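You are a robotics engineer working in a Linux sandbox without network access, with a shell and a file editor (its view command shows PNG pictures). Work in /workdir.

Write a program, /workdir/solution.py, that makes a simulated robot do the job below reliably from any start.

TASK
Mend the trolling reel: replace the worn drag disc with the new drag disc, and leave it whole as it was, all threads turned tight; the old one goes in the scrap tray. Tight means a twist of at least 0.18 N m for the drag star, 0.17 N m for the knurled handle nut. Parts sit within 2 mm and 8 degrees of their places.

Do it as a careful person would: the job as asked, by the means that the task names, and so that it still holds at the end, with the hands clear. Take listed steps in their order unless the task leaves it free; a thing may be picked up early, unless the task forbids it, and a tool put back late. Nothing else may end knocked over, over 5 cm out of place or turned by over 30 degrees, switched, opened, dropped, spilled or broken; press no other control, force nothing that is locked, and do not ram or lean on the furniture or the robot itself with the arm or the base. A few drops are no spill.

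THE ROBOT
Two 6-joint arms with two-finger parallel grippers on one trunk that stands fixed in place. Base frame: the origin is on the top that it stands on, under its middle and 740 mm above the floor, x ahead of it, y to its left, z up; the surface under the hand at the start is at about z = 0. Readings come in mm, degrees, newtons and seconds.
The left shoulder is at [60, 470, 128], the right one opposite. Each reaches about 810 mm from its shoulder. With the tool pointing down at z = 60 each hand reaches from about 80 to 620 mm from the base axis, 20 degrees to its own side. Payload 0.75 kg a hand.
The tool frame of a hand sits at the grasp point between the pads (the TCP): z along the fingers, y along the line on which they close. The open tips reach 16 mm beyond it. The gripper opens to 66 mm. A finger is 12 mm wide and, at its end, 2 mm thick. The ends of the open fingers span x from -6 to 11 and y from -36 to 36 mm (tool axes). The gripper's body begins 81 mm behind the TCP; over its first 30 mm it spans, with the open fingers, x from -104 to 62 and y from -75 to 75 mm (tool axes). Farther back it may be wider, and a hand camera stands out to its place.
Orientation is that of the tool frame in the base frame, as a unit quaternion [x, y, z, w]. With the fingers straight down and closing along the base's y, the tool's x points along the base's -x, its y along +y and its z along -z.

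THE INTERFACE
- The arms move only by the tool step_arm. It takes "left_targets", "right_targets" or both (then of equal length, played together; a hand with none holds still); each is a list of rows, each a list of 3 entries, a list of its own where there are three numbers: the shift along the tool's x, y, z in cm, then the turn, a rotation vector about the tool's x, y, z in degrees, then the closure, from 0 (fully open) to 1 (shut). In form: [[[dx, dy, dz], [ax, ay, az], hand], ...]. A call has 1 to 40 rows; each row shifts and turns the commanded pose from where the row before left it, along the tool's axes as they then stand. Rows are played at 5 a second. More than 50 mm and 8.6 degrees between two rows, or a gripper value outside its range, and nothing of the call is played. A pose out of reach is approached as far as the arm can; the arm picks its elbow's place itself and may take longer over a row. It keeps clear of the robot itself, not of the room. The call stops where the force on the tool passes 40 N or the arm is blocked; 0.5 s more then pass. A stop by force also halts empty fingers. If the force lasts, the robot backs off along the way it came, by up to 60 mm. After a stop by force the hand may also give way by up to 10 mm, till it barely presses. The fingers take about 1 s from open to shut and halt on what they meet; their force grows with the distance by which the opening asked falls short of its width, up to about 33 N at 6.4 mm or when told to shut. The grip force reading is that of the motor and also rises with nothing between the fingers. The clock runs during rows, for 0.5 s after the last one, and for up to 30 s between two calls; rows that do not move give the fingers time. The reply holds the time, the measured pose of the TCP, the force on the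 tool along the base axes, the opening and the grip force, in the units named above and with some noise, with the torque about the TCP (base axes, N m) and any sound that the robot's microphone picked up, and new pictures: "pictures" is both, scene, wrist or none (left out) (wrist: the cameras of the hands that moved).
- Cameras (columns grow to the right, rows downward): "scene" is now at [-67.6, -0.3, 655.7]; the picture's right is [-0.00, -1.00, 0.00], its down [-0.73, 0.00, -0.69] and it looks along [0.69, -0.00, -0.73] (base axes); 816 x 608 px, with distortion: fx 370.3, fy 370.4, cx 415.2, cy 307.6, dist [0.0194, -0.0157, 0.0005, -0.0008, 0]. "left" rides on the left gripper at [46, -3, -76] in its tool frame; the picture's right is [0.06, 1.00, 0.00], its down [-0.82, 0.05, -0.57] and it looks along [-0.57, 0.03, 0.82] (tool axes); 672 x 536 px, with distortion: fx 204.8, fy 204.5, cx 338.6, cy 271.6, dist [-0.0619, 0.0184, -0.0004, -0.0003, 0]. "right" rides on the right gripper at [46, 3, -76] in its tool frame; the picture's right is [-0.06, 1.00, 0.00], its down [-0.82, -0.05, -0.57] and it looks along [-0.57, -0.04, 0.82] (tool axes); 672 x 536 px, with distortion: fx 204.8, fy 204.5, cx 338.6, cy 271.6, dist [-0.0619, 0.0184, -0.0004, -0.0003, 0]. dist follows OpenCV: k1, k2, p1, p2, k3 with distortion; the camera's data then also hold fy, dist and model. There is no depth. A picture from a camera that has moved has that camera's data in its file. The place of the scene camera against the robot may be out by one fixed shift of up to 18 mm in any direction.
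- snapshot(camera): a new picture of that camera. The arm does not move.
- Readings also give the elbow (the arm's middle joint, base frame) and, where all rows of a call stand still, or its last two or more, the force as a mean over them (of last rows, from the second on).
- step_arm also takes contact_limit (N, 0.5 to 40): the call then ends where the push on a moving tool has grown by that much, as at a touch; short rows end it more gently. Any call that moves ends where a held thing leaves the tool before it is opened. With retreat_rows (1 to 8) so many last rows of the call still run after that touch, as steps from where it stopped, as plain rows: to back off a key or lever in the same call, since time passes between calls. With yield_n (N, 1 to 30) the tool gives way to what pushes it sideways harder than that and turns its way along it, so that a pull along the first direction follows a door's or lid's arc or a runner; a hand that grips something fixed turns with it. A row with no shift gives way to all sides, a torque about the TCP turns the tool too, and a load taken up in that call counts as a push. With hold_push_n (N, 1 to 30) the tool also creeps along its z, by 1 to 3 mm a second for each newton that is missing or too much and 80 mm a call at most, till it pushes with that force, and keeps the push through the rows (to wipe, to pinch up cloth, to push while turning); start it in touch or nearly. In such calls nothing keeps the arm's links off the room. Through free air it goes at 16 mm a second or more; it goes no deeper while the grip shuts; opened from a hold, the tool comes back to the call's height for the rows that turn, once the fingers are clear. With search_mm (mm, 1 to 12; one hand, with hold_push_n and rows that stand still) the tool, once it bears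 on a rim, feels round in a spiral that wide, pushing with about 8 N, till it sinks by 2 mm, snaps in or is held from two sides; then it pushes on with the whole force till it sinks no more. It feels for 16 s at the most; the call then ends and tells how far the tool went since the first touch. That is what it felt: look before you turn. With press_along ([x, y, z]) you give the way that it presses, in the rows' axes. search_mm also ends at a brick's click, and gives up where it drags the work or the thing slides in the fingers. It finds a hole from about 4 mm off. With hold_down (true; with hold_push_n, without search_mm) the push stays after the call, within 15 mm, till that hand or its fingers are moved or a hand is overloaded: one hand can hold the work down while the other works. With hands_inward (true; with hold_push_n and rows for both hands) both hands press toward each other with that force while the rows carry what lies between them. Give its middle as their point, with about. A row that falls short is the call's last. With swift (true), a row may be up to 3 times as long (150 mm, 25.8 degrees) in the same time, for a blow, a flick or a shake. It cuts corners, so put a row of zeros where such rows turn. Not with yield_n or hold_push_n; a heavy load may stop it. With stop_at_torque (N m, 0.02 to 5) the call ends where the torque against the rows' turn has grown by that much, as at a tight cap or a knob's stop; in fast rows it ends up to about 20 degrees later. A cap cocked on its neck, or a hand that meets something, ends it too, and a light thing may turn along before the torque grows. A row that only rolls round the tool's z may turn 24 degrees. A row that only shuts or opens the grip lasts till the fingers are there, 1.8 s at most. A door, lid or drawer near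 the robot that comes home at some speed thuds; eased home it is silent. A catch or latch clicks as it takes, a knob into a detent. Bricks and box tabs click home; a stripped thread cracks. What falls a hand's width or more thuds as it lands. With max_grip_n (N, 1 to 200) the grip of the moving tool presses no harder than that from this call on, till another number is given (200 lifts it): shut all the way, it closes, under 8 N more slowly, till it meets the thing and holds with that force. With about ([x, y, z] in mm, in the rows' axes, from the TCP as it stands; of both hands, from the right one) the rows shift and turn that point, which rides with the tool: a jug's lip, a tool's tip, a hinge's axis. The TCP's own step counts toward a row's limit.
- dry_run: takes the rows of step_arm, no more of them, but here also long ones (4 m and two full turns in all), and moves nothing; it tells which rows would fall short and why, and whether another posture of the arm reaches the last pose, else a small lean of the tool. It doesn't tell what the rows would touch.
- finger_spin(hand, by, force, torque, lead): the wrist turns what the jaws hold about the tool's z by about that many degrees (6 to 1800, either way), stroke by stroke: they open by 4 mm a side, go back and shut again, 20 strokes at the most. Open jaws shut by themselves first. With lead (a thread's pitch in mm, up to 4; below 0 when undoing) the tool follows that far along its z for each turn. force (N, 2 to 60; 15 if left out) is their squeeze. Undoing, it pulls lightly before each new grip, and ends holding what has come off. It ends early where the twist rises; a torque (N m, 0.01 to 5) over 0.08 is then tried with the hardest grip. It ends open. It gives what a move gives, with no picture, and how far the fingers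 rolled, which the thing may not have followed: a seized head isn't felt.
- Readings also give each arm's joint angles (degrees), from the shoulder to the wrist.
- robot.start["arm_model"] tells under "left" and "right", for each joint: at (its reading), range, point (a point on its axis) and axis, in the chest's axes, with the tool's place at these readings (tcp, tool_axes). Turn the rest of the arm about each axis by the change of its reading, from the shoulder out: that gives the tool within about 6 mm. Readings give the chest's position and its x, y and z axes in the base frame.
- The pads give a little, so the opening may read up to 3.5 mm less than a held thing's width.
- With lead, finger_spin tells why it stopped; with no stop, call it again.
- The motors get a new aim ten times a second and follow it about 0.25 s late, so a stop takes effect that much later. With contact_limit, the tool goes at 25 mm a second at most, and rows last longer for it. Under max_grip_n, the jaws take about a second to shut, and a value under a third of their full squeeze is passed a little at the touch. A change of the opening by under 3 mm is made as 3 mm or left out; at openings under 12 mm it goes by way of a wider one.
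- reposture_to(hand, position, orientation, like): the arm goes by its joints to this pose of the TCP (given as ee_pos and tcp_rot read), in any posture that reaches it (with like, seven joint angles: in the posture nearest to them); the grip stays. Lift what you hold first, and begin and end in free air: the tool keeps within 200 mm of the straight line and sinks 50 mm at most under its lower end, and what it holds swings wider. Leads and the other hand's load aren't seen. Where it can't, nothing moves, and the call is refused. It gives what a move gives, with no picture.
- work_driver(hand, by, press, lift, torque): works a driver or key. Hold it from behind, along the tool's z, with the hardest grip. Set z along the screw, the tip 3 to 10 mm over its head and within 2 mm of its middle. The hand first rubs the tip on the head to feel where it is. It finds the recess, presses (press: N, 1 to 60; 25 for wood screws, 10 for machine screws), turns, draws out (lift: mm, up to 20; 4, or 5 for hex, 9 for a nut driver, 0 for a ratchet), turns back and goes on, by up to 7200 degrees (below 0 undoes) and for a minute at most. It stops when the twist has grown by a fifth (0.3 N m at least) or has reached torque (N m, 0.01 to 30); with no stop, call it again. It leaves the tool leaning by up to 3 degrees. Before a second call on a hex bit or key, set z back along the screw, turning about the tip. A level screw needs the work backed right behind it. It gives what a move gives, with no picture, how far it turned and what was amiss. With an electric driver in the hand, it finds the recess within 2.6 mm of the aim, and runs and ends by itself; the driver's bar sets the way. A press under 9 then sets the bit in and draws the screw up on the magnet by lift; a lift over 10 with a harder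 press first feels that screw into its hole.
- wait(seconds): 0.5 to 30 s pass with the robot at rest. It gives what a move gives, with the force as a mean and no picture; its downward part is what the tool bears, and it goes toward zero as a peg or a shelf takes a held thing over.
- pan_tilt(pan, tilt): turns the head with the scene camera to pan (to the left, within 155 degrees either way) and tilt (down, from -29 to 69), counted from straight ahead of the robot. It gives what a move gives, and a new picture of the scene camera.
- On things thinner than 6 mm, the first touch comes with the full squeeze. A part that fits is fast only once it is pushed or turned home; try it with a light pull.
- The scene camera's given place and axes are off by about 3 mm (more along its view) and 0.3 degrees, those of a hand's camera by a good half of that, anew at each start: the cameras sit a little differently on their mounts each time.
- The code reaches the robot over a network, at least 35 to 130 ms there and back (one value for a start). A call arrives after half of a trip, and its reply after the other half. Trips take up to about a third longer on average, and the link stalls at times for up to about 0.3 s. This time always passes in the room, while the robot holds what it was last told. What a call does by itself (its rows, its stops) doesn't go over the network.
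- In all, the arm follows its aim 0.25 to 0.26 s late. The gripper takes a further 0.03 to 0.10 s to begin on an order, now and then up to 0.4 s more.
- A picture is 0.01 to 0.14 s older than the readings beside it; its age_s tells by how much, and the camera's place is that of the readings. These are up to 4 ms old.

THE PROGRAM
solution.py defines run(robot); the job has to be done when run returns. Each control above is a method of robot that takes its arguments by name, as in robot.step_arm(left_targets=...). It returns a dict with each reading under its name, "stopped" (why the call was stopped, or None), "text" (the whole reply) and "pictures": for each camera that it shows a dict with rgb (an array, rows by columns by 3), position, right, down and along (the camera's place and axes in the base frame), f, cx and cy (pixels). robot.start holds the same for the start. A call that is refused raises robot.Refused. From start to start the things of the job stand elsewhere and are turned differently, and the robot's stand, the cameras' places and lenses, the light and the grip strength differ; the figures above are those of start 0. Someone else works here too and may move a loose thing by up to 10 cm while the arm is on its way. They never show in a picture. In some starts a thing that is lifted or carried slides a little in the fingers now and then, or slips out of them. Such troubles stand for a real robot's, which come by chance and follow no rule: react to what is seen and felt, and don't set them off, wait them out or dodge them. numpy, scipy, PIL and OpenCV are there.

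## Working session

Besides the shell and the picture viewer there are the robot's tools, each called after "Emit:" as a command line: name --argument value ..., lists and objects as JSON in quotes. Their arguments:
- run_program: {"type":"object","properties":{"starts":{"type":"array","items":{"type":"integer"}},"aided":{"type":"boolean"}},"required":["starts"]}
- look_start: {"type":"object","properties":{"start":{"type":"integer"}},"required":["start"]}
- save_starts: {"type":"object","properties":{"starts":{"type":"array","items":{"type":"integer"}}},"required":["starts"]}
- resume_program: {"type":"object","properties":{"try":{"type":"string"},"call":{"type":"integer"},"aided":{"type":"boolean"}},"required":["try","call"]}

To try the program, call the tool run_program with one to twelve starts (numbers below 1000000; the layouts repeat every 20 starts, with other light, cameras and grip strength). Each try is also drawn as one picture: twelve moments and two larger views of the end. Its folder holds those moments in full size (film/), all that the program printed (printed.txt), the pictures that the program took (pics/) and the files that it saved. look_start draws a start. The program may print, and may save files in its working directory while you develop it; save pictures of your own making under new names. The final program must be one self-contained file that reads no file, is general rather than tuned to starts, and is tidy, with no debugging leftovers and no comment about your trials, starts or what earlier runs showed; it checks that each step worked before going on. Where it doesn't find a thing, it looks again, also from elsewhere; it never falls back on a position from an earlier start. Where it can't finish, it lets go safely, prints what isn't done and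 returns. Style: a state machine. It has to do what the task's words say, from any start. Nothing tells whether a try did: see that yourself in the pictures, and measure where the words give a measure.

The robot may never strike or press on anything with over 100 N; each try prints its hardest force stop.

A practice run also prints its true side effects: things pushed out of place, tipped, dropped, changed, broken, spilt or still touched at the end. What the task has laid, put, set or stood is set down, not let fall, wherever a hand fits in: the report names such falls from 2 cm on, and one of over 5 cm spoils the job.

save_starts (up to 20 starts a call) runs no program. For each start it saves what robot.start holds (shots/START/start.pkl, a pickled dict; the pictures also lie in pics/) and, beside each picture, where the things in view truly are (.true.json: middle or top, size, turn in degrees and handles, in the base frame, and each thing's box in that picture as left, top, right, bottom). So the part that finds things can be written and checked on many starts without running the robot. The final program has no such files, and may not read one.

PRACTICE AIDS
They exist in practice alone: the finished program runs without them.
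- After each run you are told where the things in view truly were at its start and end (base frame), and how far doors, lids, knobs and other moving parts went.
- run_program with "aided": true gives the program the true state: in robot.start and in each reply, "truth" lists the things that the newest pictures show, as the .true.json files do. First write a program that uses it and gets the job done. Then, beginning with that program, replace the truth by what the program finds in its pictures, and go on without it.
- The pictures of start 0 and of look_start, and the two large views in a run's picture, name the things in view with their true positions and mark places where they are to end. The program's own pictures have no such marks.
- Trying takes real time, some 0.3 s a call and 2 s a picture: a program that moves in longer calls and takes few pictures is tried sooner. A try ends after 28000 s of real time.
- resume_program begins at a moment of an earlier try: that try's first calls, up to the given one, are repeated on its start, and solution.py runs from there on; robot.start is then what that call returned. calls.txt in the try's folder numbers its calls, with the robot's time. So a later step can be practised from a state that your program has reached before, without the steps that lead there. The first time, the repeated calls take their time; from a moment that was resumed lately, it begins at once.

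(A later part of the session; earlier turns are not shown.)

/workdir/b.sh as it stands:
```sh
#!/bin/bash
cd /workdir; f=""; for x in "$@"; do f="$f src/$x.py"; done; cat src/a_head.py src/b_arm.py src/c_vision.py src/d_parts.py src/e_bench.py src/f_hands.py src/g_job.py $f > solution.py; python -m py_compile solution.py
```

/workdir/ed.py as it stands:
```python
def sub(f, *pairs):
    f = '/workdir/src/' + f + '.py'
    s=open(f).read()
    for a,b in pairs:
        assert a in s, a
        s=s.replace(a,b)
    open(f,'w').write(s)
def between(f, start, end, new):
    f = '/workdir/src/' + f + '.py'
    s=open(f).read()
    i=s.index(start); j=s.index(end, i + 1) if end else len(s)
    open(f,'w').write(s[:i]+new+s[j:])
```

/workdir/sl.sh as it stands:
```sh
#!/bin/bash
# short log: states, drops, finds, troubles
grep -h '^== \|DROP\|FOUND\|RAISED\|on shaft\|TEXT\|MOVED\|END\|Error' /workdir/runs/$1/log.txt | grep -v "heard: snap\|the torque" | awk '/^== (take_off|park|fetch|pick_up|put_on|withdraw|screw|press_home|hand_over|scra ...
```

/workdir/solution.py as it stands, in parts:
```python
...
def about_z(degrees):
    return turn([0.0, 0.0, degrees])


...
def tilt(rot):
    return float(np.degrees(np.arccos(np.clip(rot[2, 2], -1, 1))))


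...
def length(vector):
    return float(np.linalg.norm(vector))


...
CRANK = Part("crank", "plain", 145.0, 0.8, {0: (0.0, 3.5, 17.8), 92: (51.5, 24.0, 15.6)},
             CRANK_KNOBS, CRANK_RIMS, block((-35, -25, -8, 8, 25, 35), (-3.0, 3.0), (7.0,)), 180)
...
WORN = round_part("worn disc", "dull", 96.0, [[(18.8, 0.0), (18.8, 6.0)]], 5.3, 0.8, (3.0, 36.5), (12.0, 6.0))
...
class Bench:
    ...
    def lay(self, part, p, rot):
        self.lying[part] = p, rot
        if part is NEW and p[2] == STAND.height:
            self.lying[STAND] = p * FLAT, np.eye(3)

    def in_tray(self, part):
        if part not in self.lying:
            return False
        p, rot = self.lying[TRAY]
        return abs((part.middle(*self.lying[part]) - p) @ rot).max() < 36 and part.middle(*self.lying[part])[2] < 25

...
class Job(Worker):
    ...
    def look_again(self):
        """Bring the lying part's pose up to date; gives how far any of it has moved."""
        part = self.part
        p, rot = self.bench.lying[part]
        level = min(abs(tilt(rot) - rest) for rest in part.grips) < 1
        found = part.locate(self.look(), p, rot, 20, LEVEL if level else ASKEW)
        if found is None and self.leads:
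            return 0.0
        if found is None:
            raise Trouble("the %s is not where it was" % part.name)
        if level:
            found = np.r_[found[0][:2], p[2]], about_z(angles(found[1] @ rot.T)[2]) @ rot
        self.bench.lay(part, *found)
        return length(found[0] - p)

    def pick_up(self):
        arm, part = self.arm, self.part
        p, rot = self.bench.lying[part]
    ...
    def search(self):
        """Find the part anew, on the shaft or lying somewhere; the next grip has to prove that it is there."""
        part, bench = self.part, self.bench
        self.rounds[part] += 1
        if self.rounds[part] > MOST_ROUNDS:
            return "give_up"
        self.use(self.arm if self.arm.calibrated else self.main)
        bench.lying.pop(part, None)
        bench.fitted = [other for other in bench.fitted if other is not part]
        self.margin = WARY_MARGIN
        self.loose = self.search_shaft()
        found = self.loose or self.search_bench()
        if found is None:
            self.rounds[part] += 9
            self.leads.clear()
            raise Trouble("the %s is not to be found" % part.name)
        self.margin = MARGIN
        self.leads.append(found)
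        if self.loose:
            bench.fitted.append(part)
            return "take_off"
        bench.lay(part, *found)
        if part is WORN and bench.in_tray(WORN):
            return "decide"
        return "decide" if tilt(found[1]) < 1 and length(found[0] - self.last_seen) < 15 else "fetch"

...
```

```bash
cd /workdir; for s in 15 16 17 18 48 49 50 51; do echo "--- $s"; ./sl.sh 033_start$s 200 | grep -v '^  \.\.' | head -20; done
```

```text
--- 15
== survey  [] call 0 t 0
    TEXT 259 ['heard: pop']
== inspect handle nut [left] call 700 t 1010
== finish worn disc [left] call 702 t 1017
END call 702 t 1016.7
--- 16
== survey  [] call 0 t 0
    TEXT 240 ['heard: pop']
== inspect handle nut [left] call 688 t 965
== finish worn disc [left] call 690 t 970
END call 690 t 970.2
--- 17
== survey  [] call 0 t 0
    TEXT 242 ['heard: pop']
== inspect handle nut [left] call 686 t 1024
== finish worn disc [left] call 688 t 1031
END call 688 t 1031.2
--- 18
== survey  [] call 0 t 0
    TEXT 250 ['heard: pop']
  RAISED Trouble('the crank is not where it was') p [329.  273.4  53.7] lean [-0.2 -0.1] yaw -89.4 w 34.0 f [ 1.  -0.5  3.6] tw 0.01
== search crank [left] call 604 t 822
    on shaft #87 None | true [391.403 253.658 0] yaw -93 tilt 0
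  FOUND 0.00 [390.2 256.4   0. ] tilt 0 yaw 88 true [391.403 253.658 0] yaw -93 tilt 0
== inspect handle nut [left] call 758 t 1273
== finish worn disc [left] call 760 t 1282
END call 760 t 1281.6
--- 48
== survey  [] call 0 t 0
    TEXT 239 ['heard: pop']
== inspect handle nut [left] call 686 t 954
== finish worn disc [left] call 688 t 962
END call 688 t 961.6
--- 49
== survey  [] call 0 t 0
    TEXT 242 ['heard: pop']
  RAISED Trouble('the spacer sleeve is not where it was') p [308.7 298.5  35.1] lean [-0.3 -0.4] yaw -0.7 w 33.1 f [ 1.9 -0.5  3.5] tw -0.13
== search spacer sleeve [left] call 488 t 707
    on shaft #74 None | true [344.4 267 0] yaw -92 tilt 0
  FOUND 0.00 [347.1 268.3   0. ] tilt 0 yaw -0 true [344.4 267 0] yaw -92 tilt 0
== inspect handle nut [left] call 706 t 1056
== finish worn disc [left] call 708 t 1064
END call 708 t 1063.5
--- 50
== survey  [] call 0 t 0
    TEXT 252 ['heard: pop']
  RAISED Trouble('the gear cover is not where it was') p [237.6 276.2  44.7] lean [-0.2  0.2] yaw 0.7 w 66.0 f [ 1.3 -1.4  4.3] tw -0.08
== search gear cover [left] call 425 t 587
    on shaft #64 None | true [236.403 346.658 0] yaw -88 tilt 0
  FOUND 0.00 [234.2 347.1   0. ] tilt 0 yaw 1 true [236.403 346.658 0] yaw -88 tilt 0
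  RAISED Trouble('the crank does not go down the shaft') p [281.8 137.6 167.9] lean [ 0.3 -0.4] yaw -89.2 w 18.0 f [ 5.1 -7.3  4.5] tw 0.09
== inspect handle nut [left] call 732 t 1009
== finish worn disc [left] call 734 t 1016
END call 734 t 1015.5
--- 51
== survey  [] call 0 t 0
    TEXT 255 ['heard: pop']
  RAISED Trouble('the crank does not go down the shaft') p [243.7  87.  168.3] lean [ 0.2 -0.3] yaw -90.1 w 17.9 f [ 5.  -8.1  5.2] tw 0.03
== inspect handle nut [left] call 772 t 1082
== finish worn disc [left] call 774 t 1089
END call 774 t 1089.1
```

```bash
cd /workdir; for s in 50 51; do echo "--- $s"; awk '/^== pick_up crank/{p=1} /^== fetch handle/{p=0} p' runs/033_start$s/log.txt | cut -c1-230; done; for s in 15 16 17 18 48 49; do awk '/^== put_on crank/{p=1} /^== withdraw crank/{p=0} p' runs/033_start$s/log.txt | grep 'bear\|hold' | cut -c1-200; done
```

```text
--- 50
== pick_up crank [left] call 616 t 841
  bear above 0.4 err [-0.1 -0.3  0.4] p [354.1 330.4  16.4] lean [-0.3 -0. ] yaw -89.1 w 33.4 f [0.5 0.5 7.3] tw -0.13
  close True [18.0] err [-0.7 -0.3  0. ] p [353.6 330.4  16.8] lean [-0.1 -0.2] yaw -89.4 w 18.0 f [ 1.  -1.4  3.3] tw -0.04
    locate #93 crank r 12 at [353.  333.9  34.8] off [-0.3  0.5  0.3] rot [  0.9   1.7 -89.4] 0.73 | 0.62 true [355.403 330.658 34] yaw -91 tilt 0
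    hold [ 3.8 -0.3 16.5] [0.  0.  0.1]
== put_on crank [left] call 627 t 853
    reel #94 at [ -0.4  -5.  195.1] innov [0.1 0.2 1.8] [-0.   0.1  0.1] sd 1.0
    locate #94 crank r 12 at [279.6 141.5 178.6] off [-0.1 -0.2 -0. ] rot [  0.5   1.6 -89.3] 0.77 | 0.67 true [279.403 141.658 178] yaw -90 tilt 1
    hold [ 3.6 -0.4 16.6] [0.  0.  0.1]
  bear above 6.3 err [ 1.  -1.4  6.3] p [281.8 137.6 167.9] lean [ 0.3 -0.4] yaw -89.2 w 18.0 f [ 5.1 -7.3  4.5] tw 0.09
  RAISED Trouble('the crank does not go down the shaft') p [281.8 137.6 167.9] lean [ 0.3 -0.4] yaw -89.2 w 18.0 f [ 5.1 -7.3  4.5] tw 0.09
== recover crank [left] call 636 t 865
  pull True p [282.1 137.7 172.7] lean [-0.2  0.3] yaw -89.2 w 18.0 f [-6.6  9.  -4.4] tw 0.03
== put_on crank [left] call 639 t 869
    reel #95 at [  0.7  -5.1 196.3] innov [0.  0.2 1.9] [-0.1  0.1  0. ] sd 1.0
    locate #95 crank r 12 at [280.7 141.  179.4] off [ 0.  -0.1 -0.3] rot [ -0.4   0.6 -89.1] 0.71 | 0.67 true [280.403 140.658 180] yaw -90 tilt 0
    hold [ 3.5 -0.3 16.9] [0.  0.  0.2]
  bear above -0.6 err [ 0.6 -0.3 -0.6] p [281.4 138.8 161.3] lean [ 0.2 -0.1] yaw -89.3 w 18.0 f [ 3.6 -3.1 10.7] tw 0.08
== withdraw crank [left] call 652 t 883
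    reel #96 at [  3.3  -4.4 181.8] innov [0.2 0.5 1.4] [-0.1  0.2 -0.1] sd 0.7
--- 51
== pick_up crank [left] call 626 t 877
  bear above 0.0 err [-0.6  0.4  0. ] p [328.5 273.8  16. ] lean [ 0. -0.] yaw -90.0 w 33.1 f [-6.1  3.3 10.9] tw -0.17
  close True [17.9] err [ 0.9 -1.1  0.7] p [330.1 272.4  17.5] lean [-0.1 -0.1] yaw -90.2 w 17.9 f [-3.2  1.4  0.8] tw -0.08
    locate #92 crank r 12 at [328.6 276.4  35.1] off [-0.2 -0.5 -0.1] rot [  1.1   0.9 -90.4] 0.70 | 0.63 true [327.4 275 35] yaw -90 tilt 0
    hold [ 3.6 -0.2 17.6] [ 0.   0.  -0.1]
== put_on crank [left] call 638 t 891
    reel #93 at [ -0.5  -3.3 193. ] innov [ 0.6 -0.   0.5] [0.  0.2 0. ] sd 1.1
    locate #93 crank r 12 at [241.6  92.9 176.4] off [-0.1  0.4  1. ] rot [  1.    2.1 -89.7] 0.74 | 0.65 true [241.4 92 175] yaw -90 tilt 1
    hold [ 4.  -0.4 16.6] [0.  0.  0.1]
  bear above 6.8 err [ 0.9 -1.   6.8] p [243.7  87.  168.3] lean [ 0.2 -0.3] yaw -90.1 w 17.9 f [ 5.  -8.1  5.2] tw 0.03
  RAISED Trouble('the crank does not go down the shaft') p [243.7  87.  168.3] lean [ 0.2 -0.3] yaw -90.1 w 17.9 f [ 5.  -8.1  5.2] tw 0.03
== recover crank [left] call 647 t 903
  pull True p [243.7  86.7 171.4] lean [-0.3  0.7] yaw -90.1 w 17.9 f [-5.2  9.8 -4. ] tw -0.07
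== put_on crank [left] call 650 t 907
    reel #94 at [  1.4  -5.1 194.3] innov [0.9 0.1 0.6] [ 0.   0.3 -0.1] sd 1.0
    locate #94 crank r 12 at [243.6  90.8 177.4] off [ 0.1 -0.2 -0.4] rot [  0.7   0.2 -90. ] 0.76 | 0.68 true [243.4 90 177] yaw -90 tilt 1
    hold [ 3.8 -0.3 16.9] [0.  0.  0.1]
  bear above 0.1 err [ 0.8 -0.3  0.1] p [243.5  87.9 162. ] lean [ 0.  -0.1] yaw -90.0 w 17.9 f [-0.6  0.6 11.2] tw -0.03
== withdraw crank [left] call 662 t 922
    reel #95 at [  1.9  -4.  182. ] innov [0.2 0.1 0.6] [ 0.   0.2 -0. ] sd 0.7
    hold [ 3.5 -0.4 18. ] [0.  0.  0.2]
  bear above -0.2 err [ 0.1  0.  -0.2] p [298.9 147.5 162.8] lean [-0.2 -0. ] yaw -90.1 w 17.9 f [ 2.1 -2.2 13.1] tw -0.07
    hold [ 2.   0.  16.8] [0.  0.  0.3]
  bear above -0.5 err [ 0.8 -0.5 -0.5] p [256.2 147.6 161.3] lean [ 0.4 -0.4] yaw -90.0 w 17.9 f [ 1.6 -1.4 13.2] tw 0.05
    hold [ 3.4 -0.3 17.5] [0.  0.  0.3]
  bear above -0.1 err [ 0.5 -0.5 -0.1] p [246.2  88.2 162.3] lean [ 0.2 -0.2] yaw -90.1 w 17.8 f [-0.4  0.4 11.6] tw 0.00
    hold [ 3.2 -0.2 17.5] [  -0.   -0. -180.]
  bear above -1.5 err [ 0.7  0.2 -1.5] p [297.9  91.1 161. ] lean [-0.1  0. ] yaw 90.5 w 17.8 f [ 4.  -3.8 11.7] tw -0.04
    hold [ 2.9 -0.3 18.4] [0.  0.  0.6]
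  bear above -1.8 err [ 0.5 -0.5 -1.8] p [289.1 154.5 161.7] lean [ 0.1 -0.1] yaw -90.6 w 17.9 f [ 3.5 -7.2  6.7] tw -0.11
    hold [ 3.3 -0.6 17.1] [ 0.   0.  -0.3]
  bear above 1.3 err [ 0.2 -0.1  1.3] p [283.3 152.6 163.4] lean [ 0. -0.] yaw -89.6 w 17.9 f [-2.3  1.   5.6] tw -0.16
```

```bash
cd /workdir; cat > e13.py <<'EOF'
from ed import *
sub('g_job',
 ('''        bench.lying.pop(part, None)
''', '''        before = bench.lying.pop(part, None)
'''),
 ('''        bench.lay(part, *found)
        if part is WORN and bench.in_tray(WORN):
            return "decide"
        return "decide" if tilt(found[1]) < 1 and length(found[0] - self.last_seen) < 15 else "fetch"
''', '''        p, rot = found
        if part is CRANK and before and rot[:, 0] @ before[1][:, 0] < 0:
            rot = rot @ about_z(180)
        bench.lay(part, p, rot)
        if part is WORN and bench.in_tray(WORN):
            return "decide"
        return "decide" if tilt(rot) < 1 and length(p - self.last_seen) < 15 else "fetch"
'''))
EOF
python e13.py && ./b.sh && wc solution.py
```

```text
  2066  12550 100830 solution.py
```

Emit:
run_program --starts '[100,101,102,103,104,105,106,107,112,113,114,119]'

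```text
start 100: the program ran to its end; ended at 1185 s after 813 calls; force stops 1, the hardest at 40 N; side effects: none; picture: runs/034_start100/film.png
truly, at the start (base frame, mm): new drag disc middle [262.0, 64.0, 19.0], turned -88.0 degrees; drag spring stack middle [300.0, 200.0, 118.0], turned -90.0 degrees; crank handle middle [300.0, 200.0, 160.0], turned -90.0 degrees; gear cover middle [300.0, 200.0, 99.0], turned -90.0 degrees; drag star middle [300.0, 200.0, 138.0], turned -90.0 degrees; knurled handle nut middle [300.0, 200.0, 160.0], turned -90.0 degrees; scrap tray top [372.0, -72.0, 4.0], turned -106.0 degrees; white stand middle [262.0, 64.0, 8.0], turned -88.0 degrees; leaflet middle [613.0, 183.0, 133.0], turned -98.0 degrees
truly, at the end (base frame, mm): drag spring stack middle [300.0, 200.0, 118.0], turned -91.0 degrees; crank handle middle [300.0, 200.0, 160.0], turned -94.0 degrees; gear cover middle [300.0, 200.0, 99.0], turned -83.0 degrees; drag star middle [300.0, 200.0, 138.0], turned -12.0 degrees; knurled handle nut middle [300.0, 200.0, 160.0], turned -39.0 degrees; worn drag disc middle [373.0, -71.0, 7.0], turned -56.0 degrees; scrap tray top [372.0, -72.0, 4.0], turned -106.0 degrees; leaflet middle [613.0, 183.0, 133.0], turned -98.0 degrees
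The new drag disc is fitted, the threads are tight and the worn disc lies in the scrap tray.

start 101: the program ran to its end; ended at 1087 s after 763 calls; force stops 0; side effects: none; picture: runs/034_start101/film.png
truly, at the start (base frame, mm): new drag disc middle [205.0, -83.0, 19.0], turned -85.0 degrees; drag spring stack middle [250.0, 50.0, 118.0], turned -90.0 degrees; crank handle middle [250.0, 50.0, 160.0], turned -90.0 degrees; gear cover middle [250.0, 50.0, 99.0], turned -90.0 degrees; drag star middle [250.0, 50.0, 138.0], turned -90.0 degrees; knurled handle nut middle [250.0, 50.0, 160.0], turned -90.0 degrees; scrap tray top [196.0, -238.0, 4.0], turned -97.0 degrees; white stand middle [205.0, -83.0, 8.0], turned -85.0 degrees; scrap tray middle [196.0, -238.0, 11.0], turned -97.0 degrees; leaflet middle [593.0, 63.0, 133.0], turned -107.0 degrees
truly, at the end (base frame, mm): drag spring stack middle [250.0, 50.0, 118.0], turned 23.0 degrees; crank handle middle [250.0, 50.0, 160.0], turned -91.0 degrees; gear cover middle [250.0, 50.0, 99.0], turned -90.0 degrees; drag star middle [250.0, 50.0, 138.0], turned -33.0 degrees; knurled handle nut middle [250.0, 50.0, 160.0], turned -32.0 degrees; worn drag disc middle [198.0, -236.0, 7.0], turned -50.0 degrees; scrap tray top [196.0, -238.0, 4.0], turned -97.0 degrees; scrap tray middle [196.0, -238.0, 11.0], turned -97.0 degrees; reel grease tub middle [670.0, -470.0, 23.0], turned -90.0 degrees
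The new drag disc is fitted, the threads are tight and the worn disc lies in the scrap tray.

start 102: the program ran to its end; ended at 1103 s after 751 calls; force stops 0; side effects: none; picture: runs/034_start102/film.png
truly, at the start (base frame, mm): new drag disc middle [161.0, -95.0, 19.0], turned -74.0 degrees; drag spring stack middle [200.0, 100.0, 118.0], turned -90.0 degrees; crank handle middle [200.0, 100.0, 160.0], turned -90.0 degrees; gear cover middle [200.0, 100.0, 99.0], turned -90.0 degrees; drag star middle [200.0, 100.0, 138.0], turned -90.0 degrees; knurled handle nut middle [200.0, 100.0, 160.0], turned -90.0 degrees; scrap tray top [328.0, -52.0, 4.0], turned -64.0 degrees; leaflet middle [568.0, 118.0, 133.0], turned -106.0 degrees; scrap tray middle [328.0, -52.0, 11.0], turned -64.0 degrees; reel grease tub middle [620.0, -420.0, 23.0], turned -90.0 degrees
truly, at the end (base frame, mm): drag spring stack middle [200.0, 100.0, 118.0], turned -89.0 degrees; crank handle middle [200.0, 100.0, 160.0], turned -91.0 degrees; gear cover middle [200.0, 100.0, 99.0], turned -91.0 degrees; drag star middle [200.0, 100.0, 138.0], turned 30.0 degrees; knurled handle nut middle [200.0, 100.0, 160.0], turned -30.0 degrees; worn drag disc middle [331.0, -48.0, 7.0], turned -110.0 degrees; scrap tray top [328.0, -52.0, 4.0], turned -64.0 degrees; reel grease tub middle [620.0, -420.0, 23.0], turned -90.0 degrees; fishing line spool middle [640.0, 600.0, 43.0], turned -90.0 degrees
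The new drag disc is fitted, the threads are tight and the worn disc lies in the scrap tray.

start 103: the program ran to its end; ended at 1088 s after 713 calls; force stops 0; side effects: none; picture: runs/034_start103/film.png
truly, at the start (base frame, mm): new drag disc middle [231.0, 86.0, 19.0], turned -90.0 degrees; drag spring stack middle [300.0, 200.0, 118.0], turned -90.0 degrees; crank handle middle [300.0, 200.0, 160.0], turned -90.0 degrees; gear cover middle [300.0, 200.0, 99.0], turned -90.0 degrees; drag star middle [300.0, 200.0, 138.0], turned -90.0 degrees; knurled handle nut middle [300.0, 200.0, 160.0], turned -90.0 degrees; scrap tray top [318.0, -80.0, 4.0], turned -115.0 degrees; leaflet middle [561.0, 134.0, 133.0], turned -99.0 degrees
truly, at the end (base frame, mm): drag spring stack middle [300.0, 200.0, 118.0], turned -89.0 degrees; crank handle middle [300.0, 200.0, 160.0], turned -91.0 degrees; gear cover middle [300.0, 200.0, 99.0], turned -76.0 degrees; drag star middle [300.0, 200.0, 138.0], turned -17.0 degrees; knurled handle nut middle [300.0, 200.0, 160.0], turned -43.0 degrees; worn drag disc middle [320.0, -79.0, 7.0], turned -72.0 degrees; scrap tray top [318.0, -80.0, 4.0], turned -115.0 degrees; leaflet middle [561.0, 134.0, 133.0], turned -99.0 degrees
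The new drag disc is fitted, the threads are tight and the worn disc lies in the scrap tray.

start 104: the program ran to its end; ended at 1013 s after 714 calls; force stops 0; side effects: none; picture: runs/034_start104/film.png
truly, at the start (base frame, mm): new drag disc middle [356.0, -13.0, 19.0], turned -66.0 degrees; drag spring stack middle [300.0, 150.0, 118.0], turned -90.0 degrees; crank handle middle [300.0, 150.0, 160.0], turned -90.0 degrees; gear cover middle [300.0, 150.0, 99.0], turned -90.0 degrees; drag star middle [300.0, 150.0, 138.0], turned -90.0 degrees; knurled handle nut middle [300.0, 150.0, 160.0], turned -90.0 degrees; scrap tray top [367.0, -166.0, 4.0], turned -61.0 degrees; leaflet middle [535.0, 182.0, 133.0], turned -90.0 degrees; white stand middle [356.0, -13.0, 8.0], turned -66.0 degrees; scrap tray middle [367.0, -166.0, 11.0], turned -61.0 degrees
truly, at the end (base frame, mm): drag spring stack middle [300.0, 150.0, 118.0], turned -91.0 degrees; crank handle middle [300.0, 150.0, 160.0], turned -90.0 degrees; gear cover middle [300.0, 150.0, 99.0], turned -90.0 degrees; drag star middle [300.0, 150.0, 138.0], turned -16.0 degrees; knurled handle nut middle [300.0, 150.0, 160.0], turned -56.0 degrees; worn drag disc middle [370.0, -164.0, 7.0], turned -110.0 degrees; scrap tray top [367.0, -166.0, 4.0], turned -61.0 degrees; scrap tray middle [367.0, -166.0, 11.0], turned -61.0 degrees; leaflet middle [535.0, 182.0, 133.0], turned -90.0 degrees
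The new drag disc is fitted, the threads are tight and the worn disc lies in the scrap tray.

start 105: the program ran to its end; ended at 1417 s after 937 calls; force stops 0; side effects: none; picture: runs/034_start105/film.png
truly, at the start (base frame, mm): new drag disc middle [327.0, -55.0, 19.0], turned -87.0 degrees; drag spring stack middle [250.0, 100.0, 118.0], turned -90.0 degrees; crank handle middle [250.0, 100.0, 160.0], turned -90.0 degrees; gear cover middle [250.0, 100.0, 99.0], turned -90.0 degrees; drag star middle [250.0, 100.0, 138.0], turned -90.0 degrees; knurled handle nut middle [250.0, 100.0, 160.0], turned -90.0 degrees; scrap tray top [248.0, -180.0, 4.0], turned -109.0 degrees; leaflet middle [514.0, 129.0, 133.0], turned -81.0 degrees; white stand middle [327.0, -55.0, 8.0], turned -87.0 degrees; scrap tray middle [248.0, -180.0, 11.0], turned -109.0 degrees
truly, at the end (base frame, mm): drag spring stack middle [250.0, 100.0, 118.0], turned -71.0 degrees; crank handle middle [250.0, 100.0, 160.0], turned -90.0 degrees; gear cover middle [250.0, 100.0, 99.0], turned -91.0 degrees; drag star middle [250.0, 100.0, 138.0], turned 34.0 degrees; knurled handle nut middle [250.0, 100.0, 160.0], turned -71.0 degrees; worn drag disc middle [250.0, -178.0, 7.0], turned -96.0 degrees; scrap tray top [248.0, -180.0, 4.0], turned -109.0 degrees; scrap tray middle [248.0, -180.0, 11.0], turned -109.0 degrees; leaflet middle [514.0, 129.0, 133.0], turned -81.0 degrees; reel grease tub middle [670.0, -420.0, 23.0], turned -90.0 degrees
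The new drag disc is fitted, the threads are tight and the worn disc lies in the scrap tray.

start 106: the program ran to its end; ended at 1011 s after 701 calls; force stops 0; side effects: none; picture: runs/034_start106/film.png
truly, at the start (base frame, mm): new drag disc middle [270.0, -13.0, 19.0], turned -78.0 degrees; drag spring stack middle [300.0, 150.0, 118.0], turned -90.0 degrees; crank handle middle [300.0, 150.0, 160.0], turned -90.0 degrees; gear cover middle [300.0, 150.0, 99.0], turned -90.0 degrees; drag star middle [300.0, 150.0, 138.0], turned -90.0 degrees; knurled handle nut middle [300.0, 150.0, 160.0], turned -90.0 degrees; scrap tray top [236.0, -127.0, 4.0], turned -106.0 degrees; white stand middle [270.0, -13.0, 8.0], turned -78.0 degrees; leaflet middle [609.0, 182.0, 133.0], turned -84.0 degrees
truly, at the end (base frame, mm): drag spring stack middle [300.0, 150.0, 118.0], turned -88.0 degrees; crank handle middle [300.0, 150.0, 160.0], turned -91.0 degrees; gear cover middle [300.0, 150.0, 99.0], turned -90.0 degrees; drag star middle [300.0, 150.0, 138.0], turned -30.0 degrees; knurled handle nut middle [300.0, 150.0, 160.0], turned -32.0 degrees; worn drag disc middle [236.0, -129.0, 7.0], turned -86.0 degrees; scrap tray top [236.0, -127.0, 4.0], turned -106.0 degrees; scrap tray middle [236.0, -127.0, 11.0], turned -106.0 degrees; leaflet middle [609.0, 182.0, 133.0], turned -84.0 degrees
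The new drag disc is fitted, the threads are tight and the worn disc lies in the scrap tray.

start 107: the program ran to its end; ended at 1030 s after 709 calls; force stops 0; side effects: none; picture: runs/034_start107/film.png
truly, at the start (base frame, mm): new drag disc middle [366.0, 26.0, 19.0], turned -116.0 degrees; drag spring stack middle [300.0, 200.0, 118.0], turned -90.0 degrees; crank handle middle [300.0, 200.0, 160.0], turned -90.0 degrees; gear cover middle [300.0, 200.0, 99.0], turned -90.0 degrees; drag star middle [300.0, 200.0, 138.0], turned -90.0 degrees; knurled handle nut middle [300.0, 200.0, 160.0], turned -90.0 degrees; scrap tray top [417.0, -96.0, 4.0], turned -61.0 degrees; white stand middle [366.0, 26.0, 8.0], turned -116.0 degrees; leaflet middle [637.0, 228.0, 133.0], turned -75.0 degrees
truly, at the end (base frame, mm): drag spring stack middle [300.0, 200.0, 118.0], turned -89.0 degrees; crank handle middle [300.0, 200.0, 160.0], turned -90.0 degrees; gear cover middle [300.0, 200.0, 99.0], turned -90.0 degrees; drag star middle [300.0, 200.0, 138.0], turned -16.0 degrees; knurled handle nut middle [300.0, 200.0, 160.0], turned -30.0 degrees; worn drag disc middle [419.0, -94.0, 7.0], turned -110.0 degrees; scrap tray top [417.0, -96.0, 4.0], turned -61.0 degrees; leaflet middle [637.0, 228.0, 133.0], turned -75.0 degrees
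The new drag disc is fitted, the threads are tight and the worn disc lies in the scrap tray.

start 112: the program ran to its end; ended at 1022 s after 706 calls; force stops 0; side effects: none; picture: runs/034_start112/film.png
truly, at the start (base frame, mm): new drag disc middle [229.0, -9.0, 19.0], turned -113.0 degrees; drag spring stack middle [300.0, 150.0, 118.0], turned -90.0 degrees; crank handle middle [300.0, 150.0, 160.0], turned -90.0 degrees; gear cover middle [300.0, 150.0, 99.0], turned -90.0 degrees; drag star middle [300.0, 150.0, 138.0], turned -90.0 degrees; knurled handle nut middle [300.0, 150.0, 160.0], turned -90.0 degrees; scrap tray top [383.0, -155.0, 4.0], turned -74.0 degrees; white stand middle [229.0, -9.0, 8.0], turned -113.0 degrees
truly, at the end (base frame, mm): drag spring stack middle [300.0, 150.0, 118.0], turned -74.0 degrees; crank handle middle [300.0, 150.0, 160.0], turned -90.0 degrees; gear cover middle [300.0, 150.0, 99.0], turned -76.0 degrees; drag star middle [300.0, 150.0, 138.0], turned -11.0 degrees; knurled handle nut middle [300.0, 150.0, 160.0], turned -41.0 degrees; worn drag disc middle [385.0, -155.0, 7.0], turned -70.0 degrees; scrap tray top [384.0, -157.0, 4.0], turned -74.0 degrees; scrap tray middle [384.0, -157.0, 11.0], turned -74.0 degrees
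The new drag disc is fitted, the threads are tight and the worn disc lies in the scrap tray.

start 113: the program ran to its end; ended at 974 s after 717 calls; force stops 0; side effects: none; picture: runs/034_start113/film.png
truly, at the start (base frame, mm): new drag disc middle [312.0, -38.0, 19.0], turned -116.0 degrees; drag spring stack middle [300.0, 150.0, 118.0], turned -90.0 degrees; crank handle middle [300.0, 150.0, 160.0], turned -90.0 degrees; gear cover middle [300.0, 150.0, 99.0], turned -90.0 degrees; drag star middle [300.0, 150.0, 138.0], turned -90.0 degrees; knurled handle nut middle [300.0, 150.0, 160.0], turned -90.0 degrees; scrap tray top [354.0, -161.0, 4.0], turned -114.0 degrees; white stand middle [312.0, -38.0, 8.0], turned -116.0 degrees; leaflet middle [622.0, 260.0, 133.0], turned -108.0 degrees; scrap tray middle [354.0, -161.0, 11.0], turned -114.0 degrees
truly, at the end (base frame, mm): drag spring stack middle [300.0, 150.0, 118.0], turned -90.0 degrees; crank handle middle [300.0, 150.0, 160.0], turned -90.0 degrees; gear cover middle [300.0, 150.0, 99.0], turned -90.0 degrees; drag star middle [300.0, 150.0, 138.0], turned -18.0 degrees; knurled handle nut middle [300.0, 150.0, 160.0], turned -37.0 degrees; worn drag disc middle [357.0, -159.0, 7.0], turned -72.0 degrees; scrap tray top [354.0, -162.0, 4.0], turned -114.0 degrees; scrap tray middle [354.0, -162.0, 11.0], turned -114.0 degrees; leaflet middle [622.0, 260.0, 133.0], turned -108.0 degrees
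The new drag disc is fitted, the threads are tight and the worn disc lies in the scrap tray.

start 114: the program ran to its end; ended at 1028 s after 717 calls; force stops 0; side effects: none; picture: runs/034_start114/film.png
truly, at the start (base frame, mm): new drag disc middle [254.0, -93.0, 19.0], turned -99.0 degrees; drag spring stack middle [300.0, 100.0, 118.0], turned -90.0 degrees; crank handle middle [300.0, 100.0, 160.0], turned -90.0 degrees; gear cover middle [300.0, 100.0, 99.0], turned -90.0 degrees; drag star middle [300.0, 100.0, 138.0], turned -90.0 degrees; knurled handle nut middle [300.0, 100.0, 160.0], turned -90.0 degrees; scrap tray top [392.0, -78.0, 4.0], turned -82.0 degrees; white stand middle [254.0, -93.0, 8.0], turned -99.0 degrees; scrap tray middle [392.0, -78.0, 11.0], turned -82.0 degrees; leaflet middle [618.0, 112.0, 133.0], turned -89.0 degrees
truly, at the end (base frame, mm): drag spring stack middle [300.0, 100.0, 118.0], turned -90.0 degrees; crank handle middle [300.0, 100.0, 160.0], turned -90.0 degrees; gear cover middle [300.0, 100.0, 99.0], turned -90.0 degrees; drag star middle [300.0, 100.0, 138.0], turned -21.0 degrees; knurled handle nut middle [300.0, 100.0, 160.0], turned -31.0 degrees; worn drag disc middle [395.0, -77.0, 7.0], turned -131.0 degrees; scrap tray top [392.0, -78.0, 4.0], turned -82.0 degrees
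The new drag disc is fitted, the threads are tight and the worn disc lies in the scrap tray.

start 119: the program ran to its end; ended at 1067 s after 749 calls; force stops 0; side effects: none; picture: runs/034_start119/film.png
truly, at the start (base frame, mm): new drag disc middle [244.0, -148.0, 19.0], turned -88.0 degrees; drag spring stack middle [300.0, 50.0, 118.0], turned -90.0 degrees; crank handle middle [300.0, 50.0, 160.0], turned -90.0 degrees; gear cover middle [300.0, 50.0, 99.0], turned -90.0 degrees; drag star middle [300.0, 50.0, 138.0], turned -90.0 degrees; knurled handle nut middle [300.0, 50.0, 160.0], turned -90.0 degrees; scrap tray top [324.0, -261.0, 4.0], turned -114.0 degrees; white stand middle [244.0, -148.0, 8.0], turned -88.0 degrees; scrap tray middle [324.0, -261.0, 11.0], turned -114.0 degrees; leaflet middle [615.0, -48.0, 133.0], turned -87.0 degrees
truly, at the end (base frame, mm): drag spring stack middle [300.0, 50.0, 118.0], turned -91.0 degrees; crank handle middle [300.0, 50.0, 160.0], turned -90.0 degrees; gear cover middle [300.0, 50.0, 99.0], turned -90.0 degrees; drag star middle [300.0, 50.0, 138.0], turned -26.0 degrees; knurled handle nut middle [300.0, 50.0, 160.0], turned -30.0 degrees; worn drag disc middle [325.0, -258.0, 7.0], turned -71.0 degrees; scrap tray top [324.0, -261.0, 4.0], turned -114.0 degrees; scrap tray middle [324.0, -261.0, 11.0], turned -114.0 degrees; white stand middle [244.0, -148.0, 8.0], turned -88.0 degrees
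The new drag disc is fitted, the threads are tight and the worn disc lies in the scrap tray.
```

```bash
cd /workdir; mkdir -p keep; cp solution.py keep/solution_034.py; cp -r src keep/src_034; ls runs/034_start100 runs/034_start100/film; cat runs/034_start100/printed.txt; grep -n -i 'stop\|force' runs/034_start100/calls.txt | grep -v stop_at_torque | head; head -5 runs/034_start100/calls.txt | cut -c1-200
```

```text
runs/034_start100:
calls.txt
film
film.png
pics
printed.txt
solution.py

runs/034_start100/film:
00_0s.png
01_33s.png
02_88s.png
03_129s.png
04_186s.png
05_299s.png
06_413s.png
07_633s.png
08_743s.png
09_870s.png
10_1078s.png
11_1185s.png
The new drag disc is fitted, the threads are tight and the worn disc lies in the scrap tray.
1 1.4 s pan_tilt
2 5.4 s step_arm
3 8.4 s step_arm
4 8.4 s snapshot
5 11.9 s step_arm
```

View /workdir/runs/034_start100/film.png

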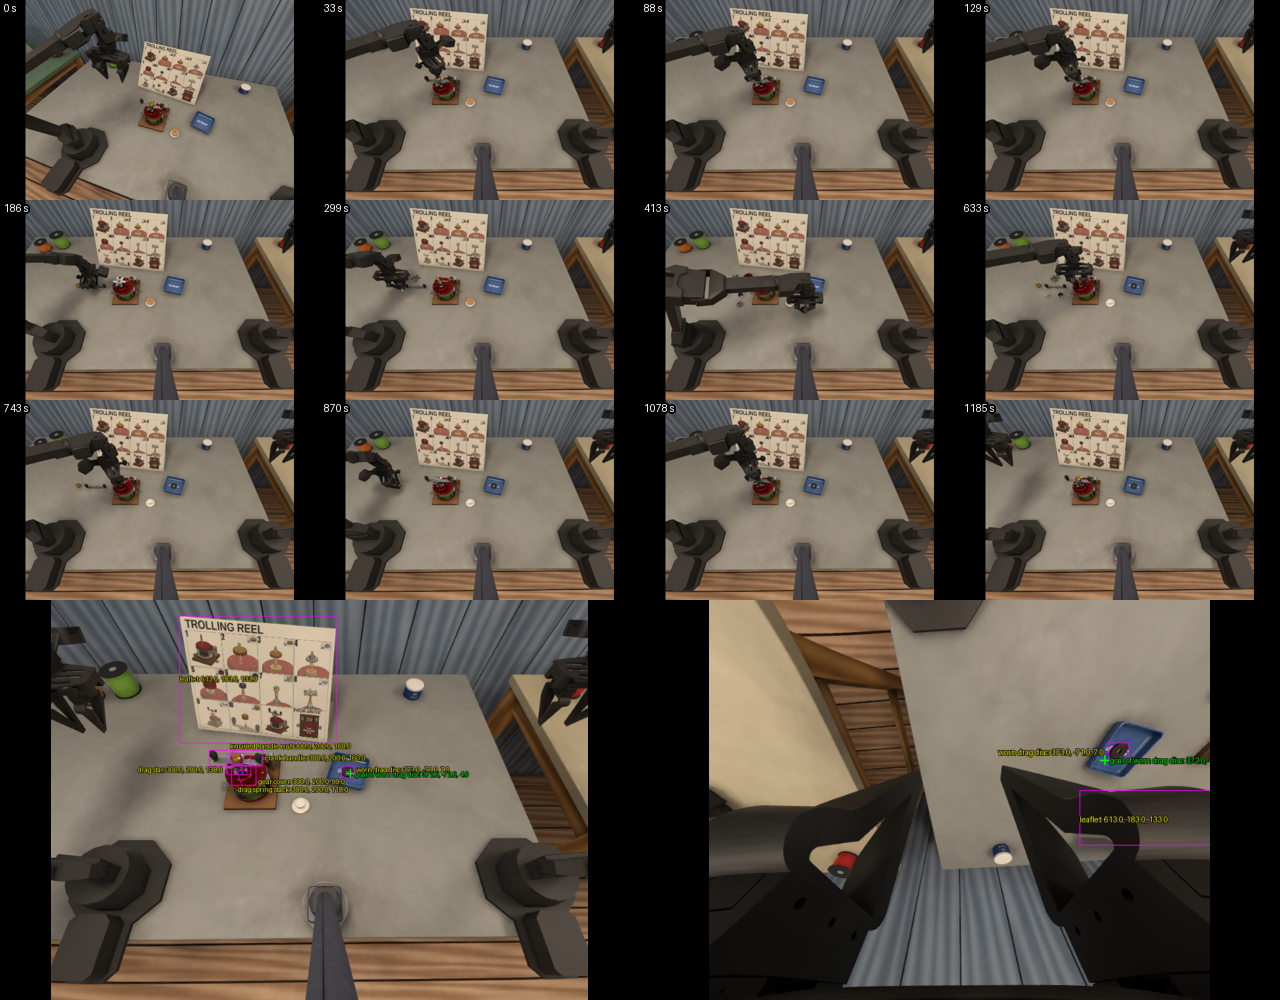

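```bash
cd /workdir; ./b.sh z_debug
```

```text
(no output)
```

Emit:
run_program --starts '[100,105]' --aided true

```text
start 100: the program ran to its end; ended at 954 s after 681 calls; force stops 0; side effects: none; picture: runs/035_start100/film.png
truly, at the start (base frame, mm): new drag disc middle [262.0, 64.0, 19.0], turned -88.0 degrees; drag spring stack middle [300.0, 200.0, 118.0], turned -90.0 degrees; crank handle middle [300.0, 200.0, 160.0], turned -90.0 degrees; gear cover middle [300.0, 200.0, 99.0], turned -90.0 degrees; drag star middle [300.0, 200.0, 138.0], turned -90.0 degrees; knurled handle nut middle [300.0, 200.0, 160.0], turned -90.0 degrees; scrap tray top [372.0, -72.0, 4.0], turned -106.0 degrees; white stand middle [262.0, 64.0, 8.0], turned -88.0 degrees; leaflet middle [613.0, 183.0, 133.0], turned -98.0 degrees
truly, at the end (base frame, mm): drag spring stack middle [300.0, 200.0, 118.0], turned -90.0 degrees; crank handle middle [300.0, 200.0, 160.0], turned -90.0 degrees; gear cover middle [300.0, 200.0, 99.0], turned -136.0 degrees; drag star middle [300.0, 200.0, 138.0], turned -9.0 degrees; knurled handle nut middle [300.0, 200.0, 160.0], turned -39.0 degrees; worn drag disc middle [371.0, -72.0, 7.0], turned -70.0 degrees; scrap tray top [372.0, -72.0, 4.0], turned -106.0 degrees
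The new drag disc is fitted, the threads are tight and the worn disc lies in the scrap tray.

start 105: the program ran to its end; ended at 1582 s after 1142 calls; force stops 0; side effects: none; picture: runs/035_start105/film.png
truly, at the start (base frame, mm): new drag disc middle [327.0, -55.0, 19.0], turned -87.0 degrees; drag spring stack middle [250.0, 100.0, 118.0], turned -90.0 degrees; crank handle middle [250.0, 100.0, 160.0], turned -90.0 degrees; gear cover middle [250.0, 100.0, 99.0], turned -90.0 degrees; drag star middle [250.0, 100.0, 138.0], turned -90.0 degrees; knurled handle nut middle [250.0, 100.0, 160.0], turned -90.0 degrees; scrap tray top [248.0, -180.0, 4.0], turned -109.0 degrees; leaflet middle [514.0, 129.0, 133.0], turned -81.0 degrees; white stand middle [327.0, -55.0, 8.0], turned -87.0 degrees; scrap tray middle [248.0, -180.0, 11.0], turned -109.0 degrees
truly, at the end (base frame, mm): drag spring stack middle [250.0, 100.0, 118.0], turned -90.0 degrees; crank handle middle [250.0, 100.0, 160.0], turned 90.0 degrees; gear cover middle [250.0, 100.0, 99.0], turned -90.0 degrees; drag star middle [250.0, 100.0, 138.0], turned -22.0 degrees; knurled handle nut middle [250.0, 100.0, 160.0], turned -54.0 degrees; worn drag disc middle [249.0, -177.0, 7.0], turned -88.0 degrees; scrap tray top [248.0, -180.0, 4.0], turned -109.0 degrees; scrap tray middle [248.0, -180.0, 11.0], turned -109.0 degrees; leaflet middle [514.0, 129.0, 133.0], turned -81.0 degrees; reel grease tub middle [670.0, -420.0, 23.0], turned -90.0 degrees
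The new drag disc is fitted, the threads are tight and the worn disc lies in the scrap tray.
```

```bash
cd /workdir; for s in 100 105; do echo "--- $s"; ./sl.sh 035_start$s 220 | head -40; done
```

```text
--- 100
== survey  [] call 0 t 0
  .. take_off:handle park:handle take_off:crank park:crank take_off:drag park:drag take_off:spacer park:spacer take_off:spring park:spring take_off:gear
    TEXT 246 ['heard: pop']
  .. park:gear take_off:pressure park:pressure take_off:worn hand_over:worn fetch:worn pick_up:worn scrap:worn fetch:new pick_up:new put_on:new withdraw:new fetch:pressure pick_up:pressure put_on:pressure withdraw:pressu
== inspect handle nut [left] call 679 t 948
== finish worn disc [left] call 681 t 954
END call 681 t 954.2
--- 105
== survey  [] call 0 t 0
  .. take_off:handle park:handle take_off:crank park:crank take_off:drag park:drag take_off:spacer park:spacer take_off:spring park:spring take_off:gear
    TEXT 261 ['heard: pop']
  .. park:gear take_off:pressure park:pressure take_off:worn hand_over:worn fetch:worn pick_up:worn scrap:worn fetch:new pick_up:new park:new fetch:new pick_up:new put_on:new withdraw:new fetch:pressure
  RAISED Trouble('the pressure plate is not where it was') p [153.8 176.4  34.7] lean [-0.1 14.9] yaw 74.7 w 33.0 f [-0.9 -0.9  3.9] tw -0.05
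  .. recover:pressure
== search pressure plate [left] call 421 t 614
    on shaft #63 None | true [74.4 170 0] yaw -32 tilt 0
  FOUND 0.00 [ 74.7 171.6   0. ] tilt 0 yaw -0 true [74.4 170 0] yaw -32 tilt 0
  .. fetch:pressure pick_up:pressure park:pressure fetch:pressure pick_up:pressure park:pressure fetch:pressure pick_up:pressure park:pressure fetch:pressure pick_up:pressure park:pressure fetch:pressure pick_up:pressure
    TEXT 1021 ['stopped in row 4 (left hand): the held thing left the tool; the commanded pose is now the measured one']
  RAISED Trouble('the crank has slipped') p [317.2 282.9  51.9] lean [-0.   0.1] yaw -90.4 w 0.0 f [1.7 0.1 0.9] tw 0.05 STOP
  .. recover:crank
== search crank [left] call 1022 t 1384
    on shaft #166 None 0.64 | 0.70 true [316.4 284 0] yaw -90 tilt 0
  FOUND 0.00 [318.1 284.7   0. ] tilt 0 yaw 77 true [316.4 285 0] yaw -103 tilt 0
  .. fetch:crank pick_up:crank put_on:crank withdraw:crank fetch:handle pick_up:handle put_on:handle screw:handle withdraw:handle
== inspect handle nut [left] call 1140 t 1576
== finish worn disc [left] call 1142 t 1582
END call 1142 t 1582.3
```

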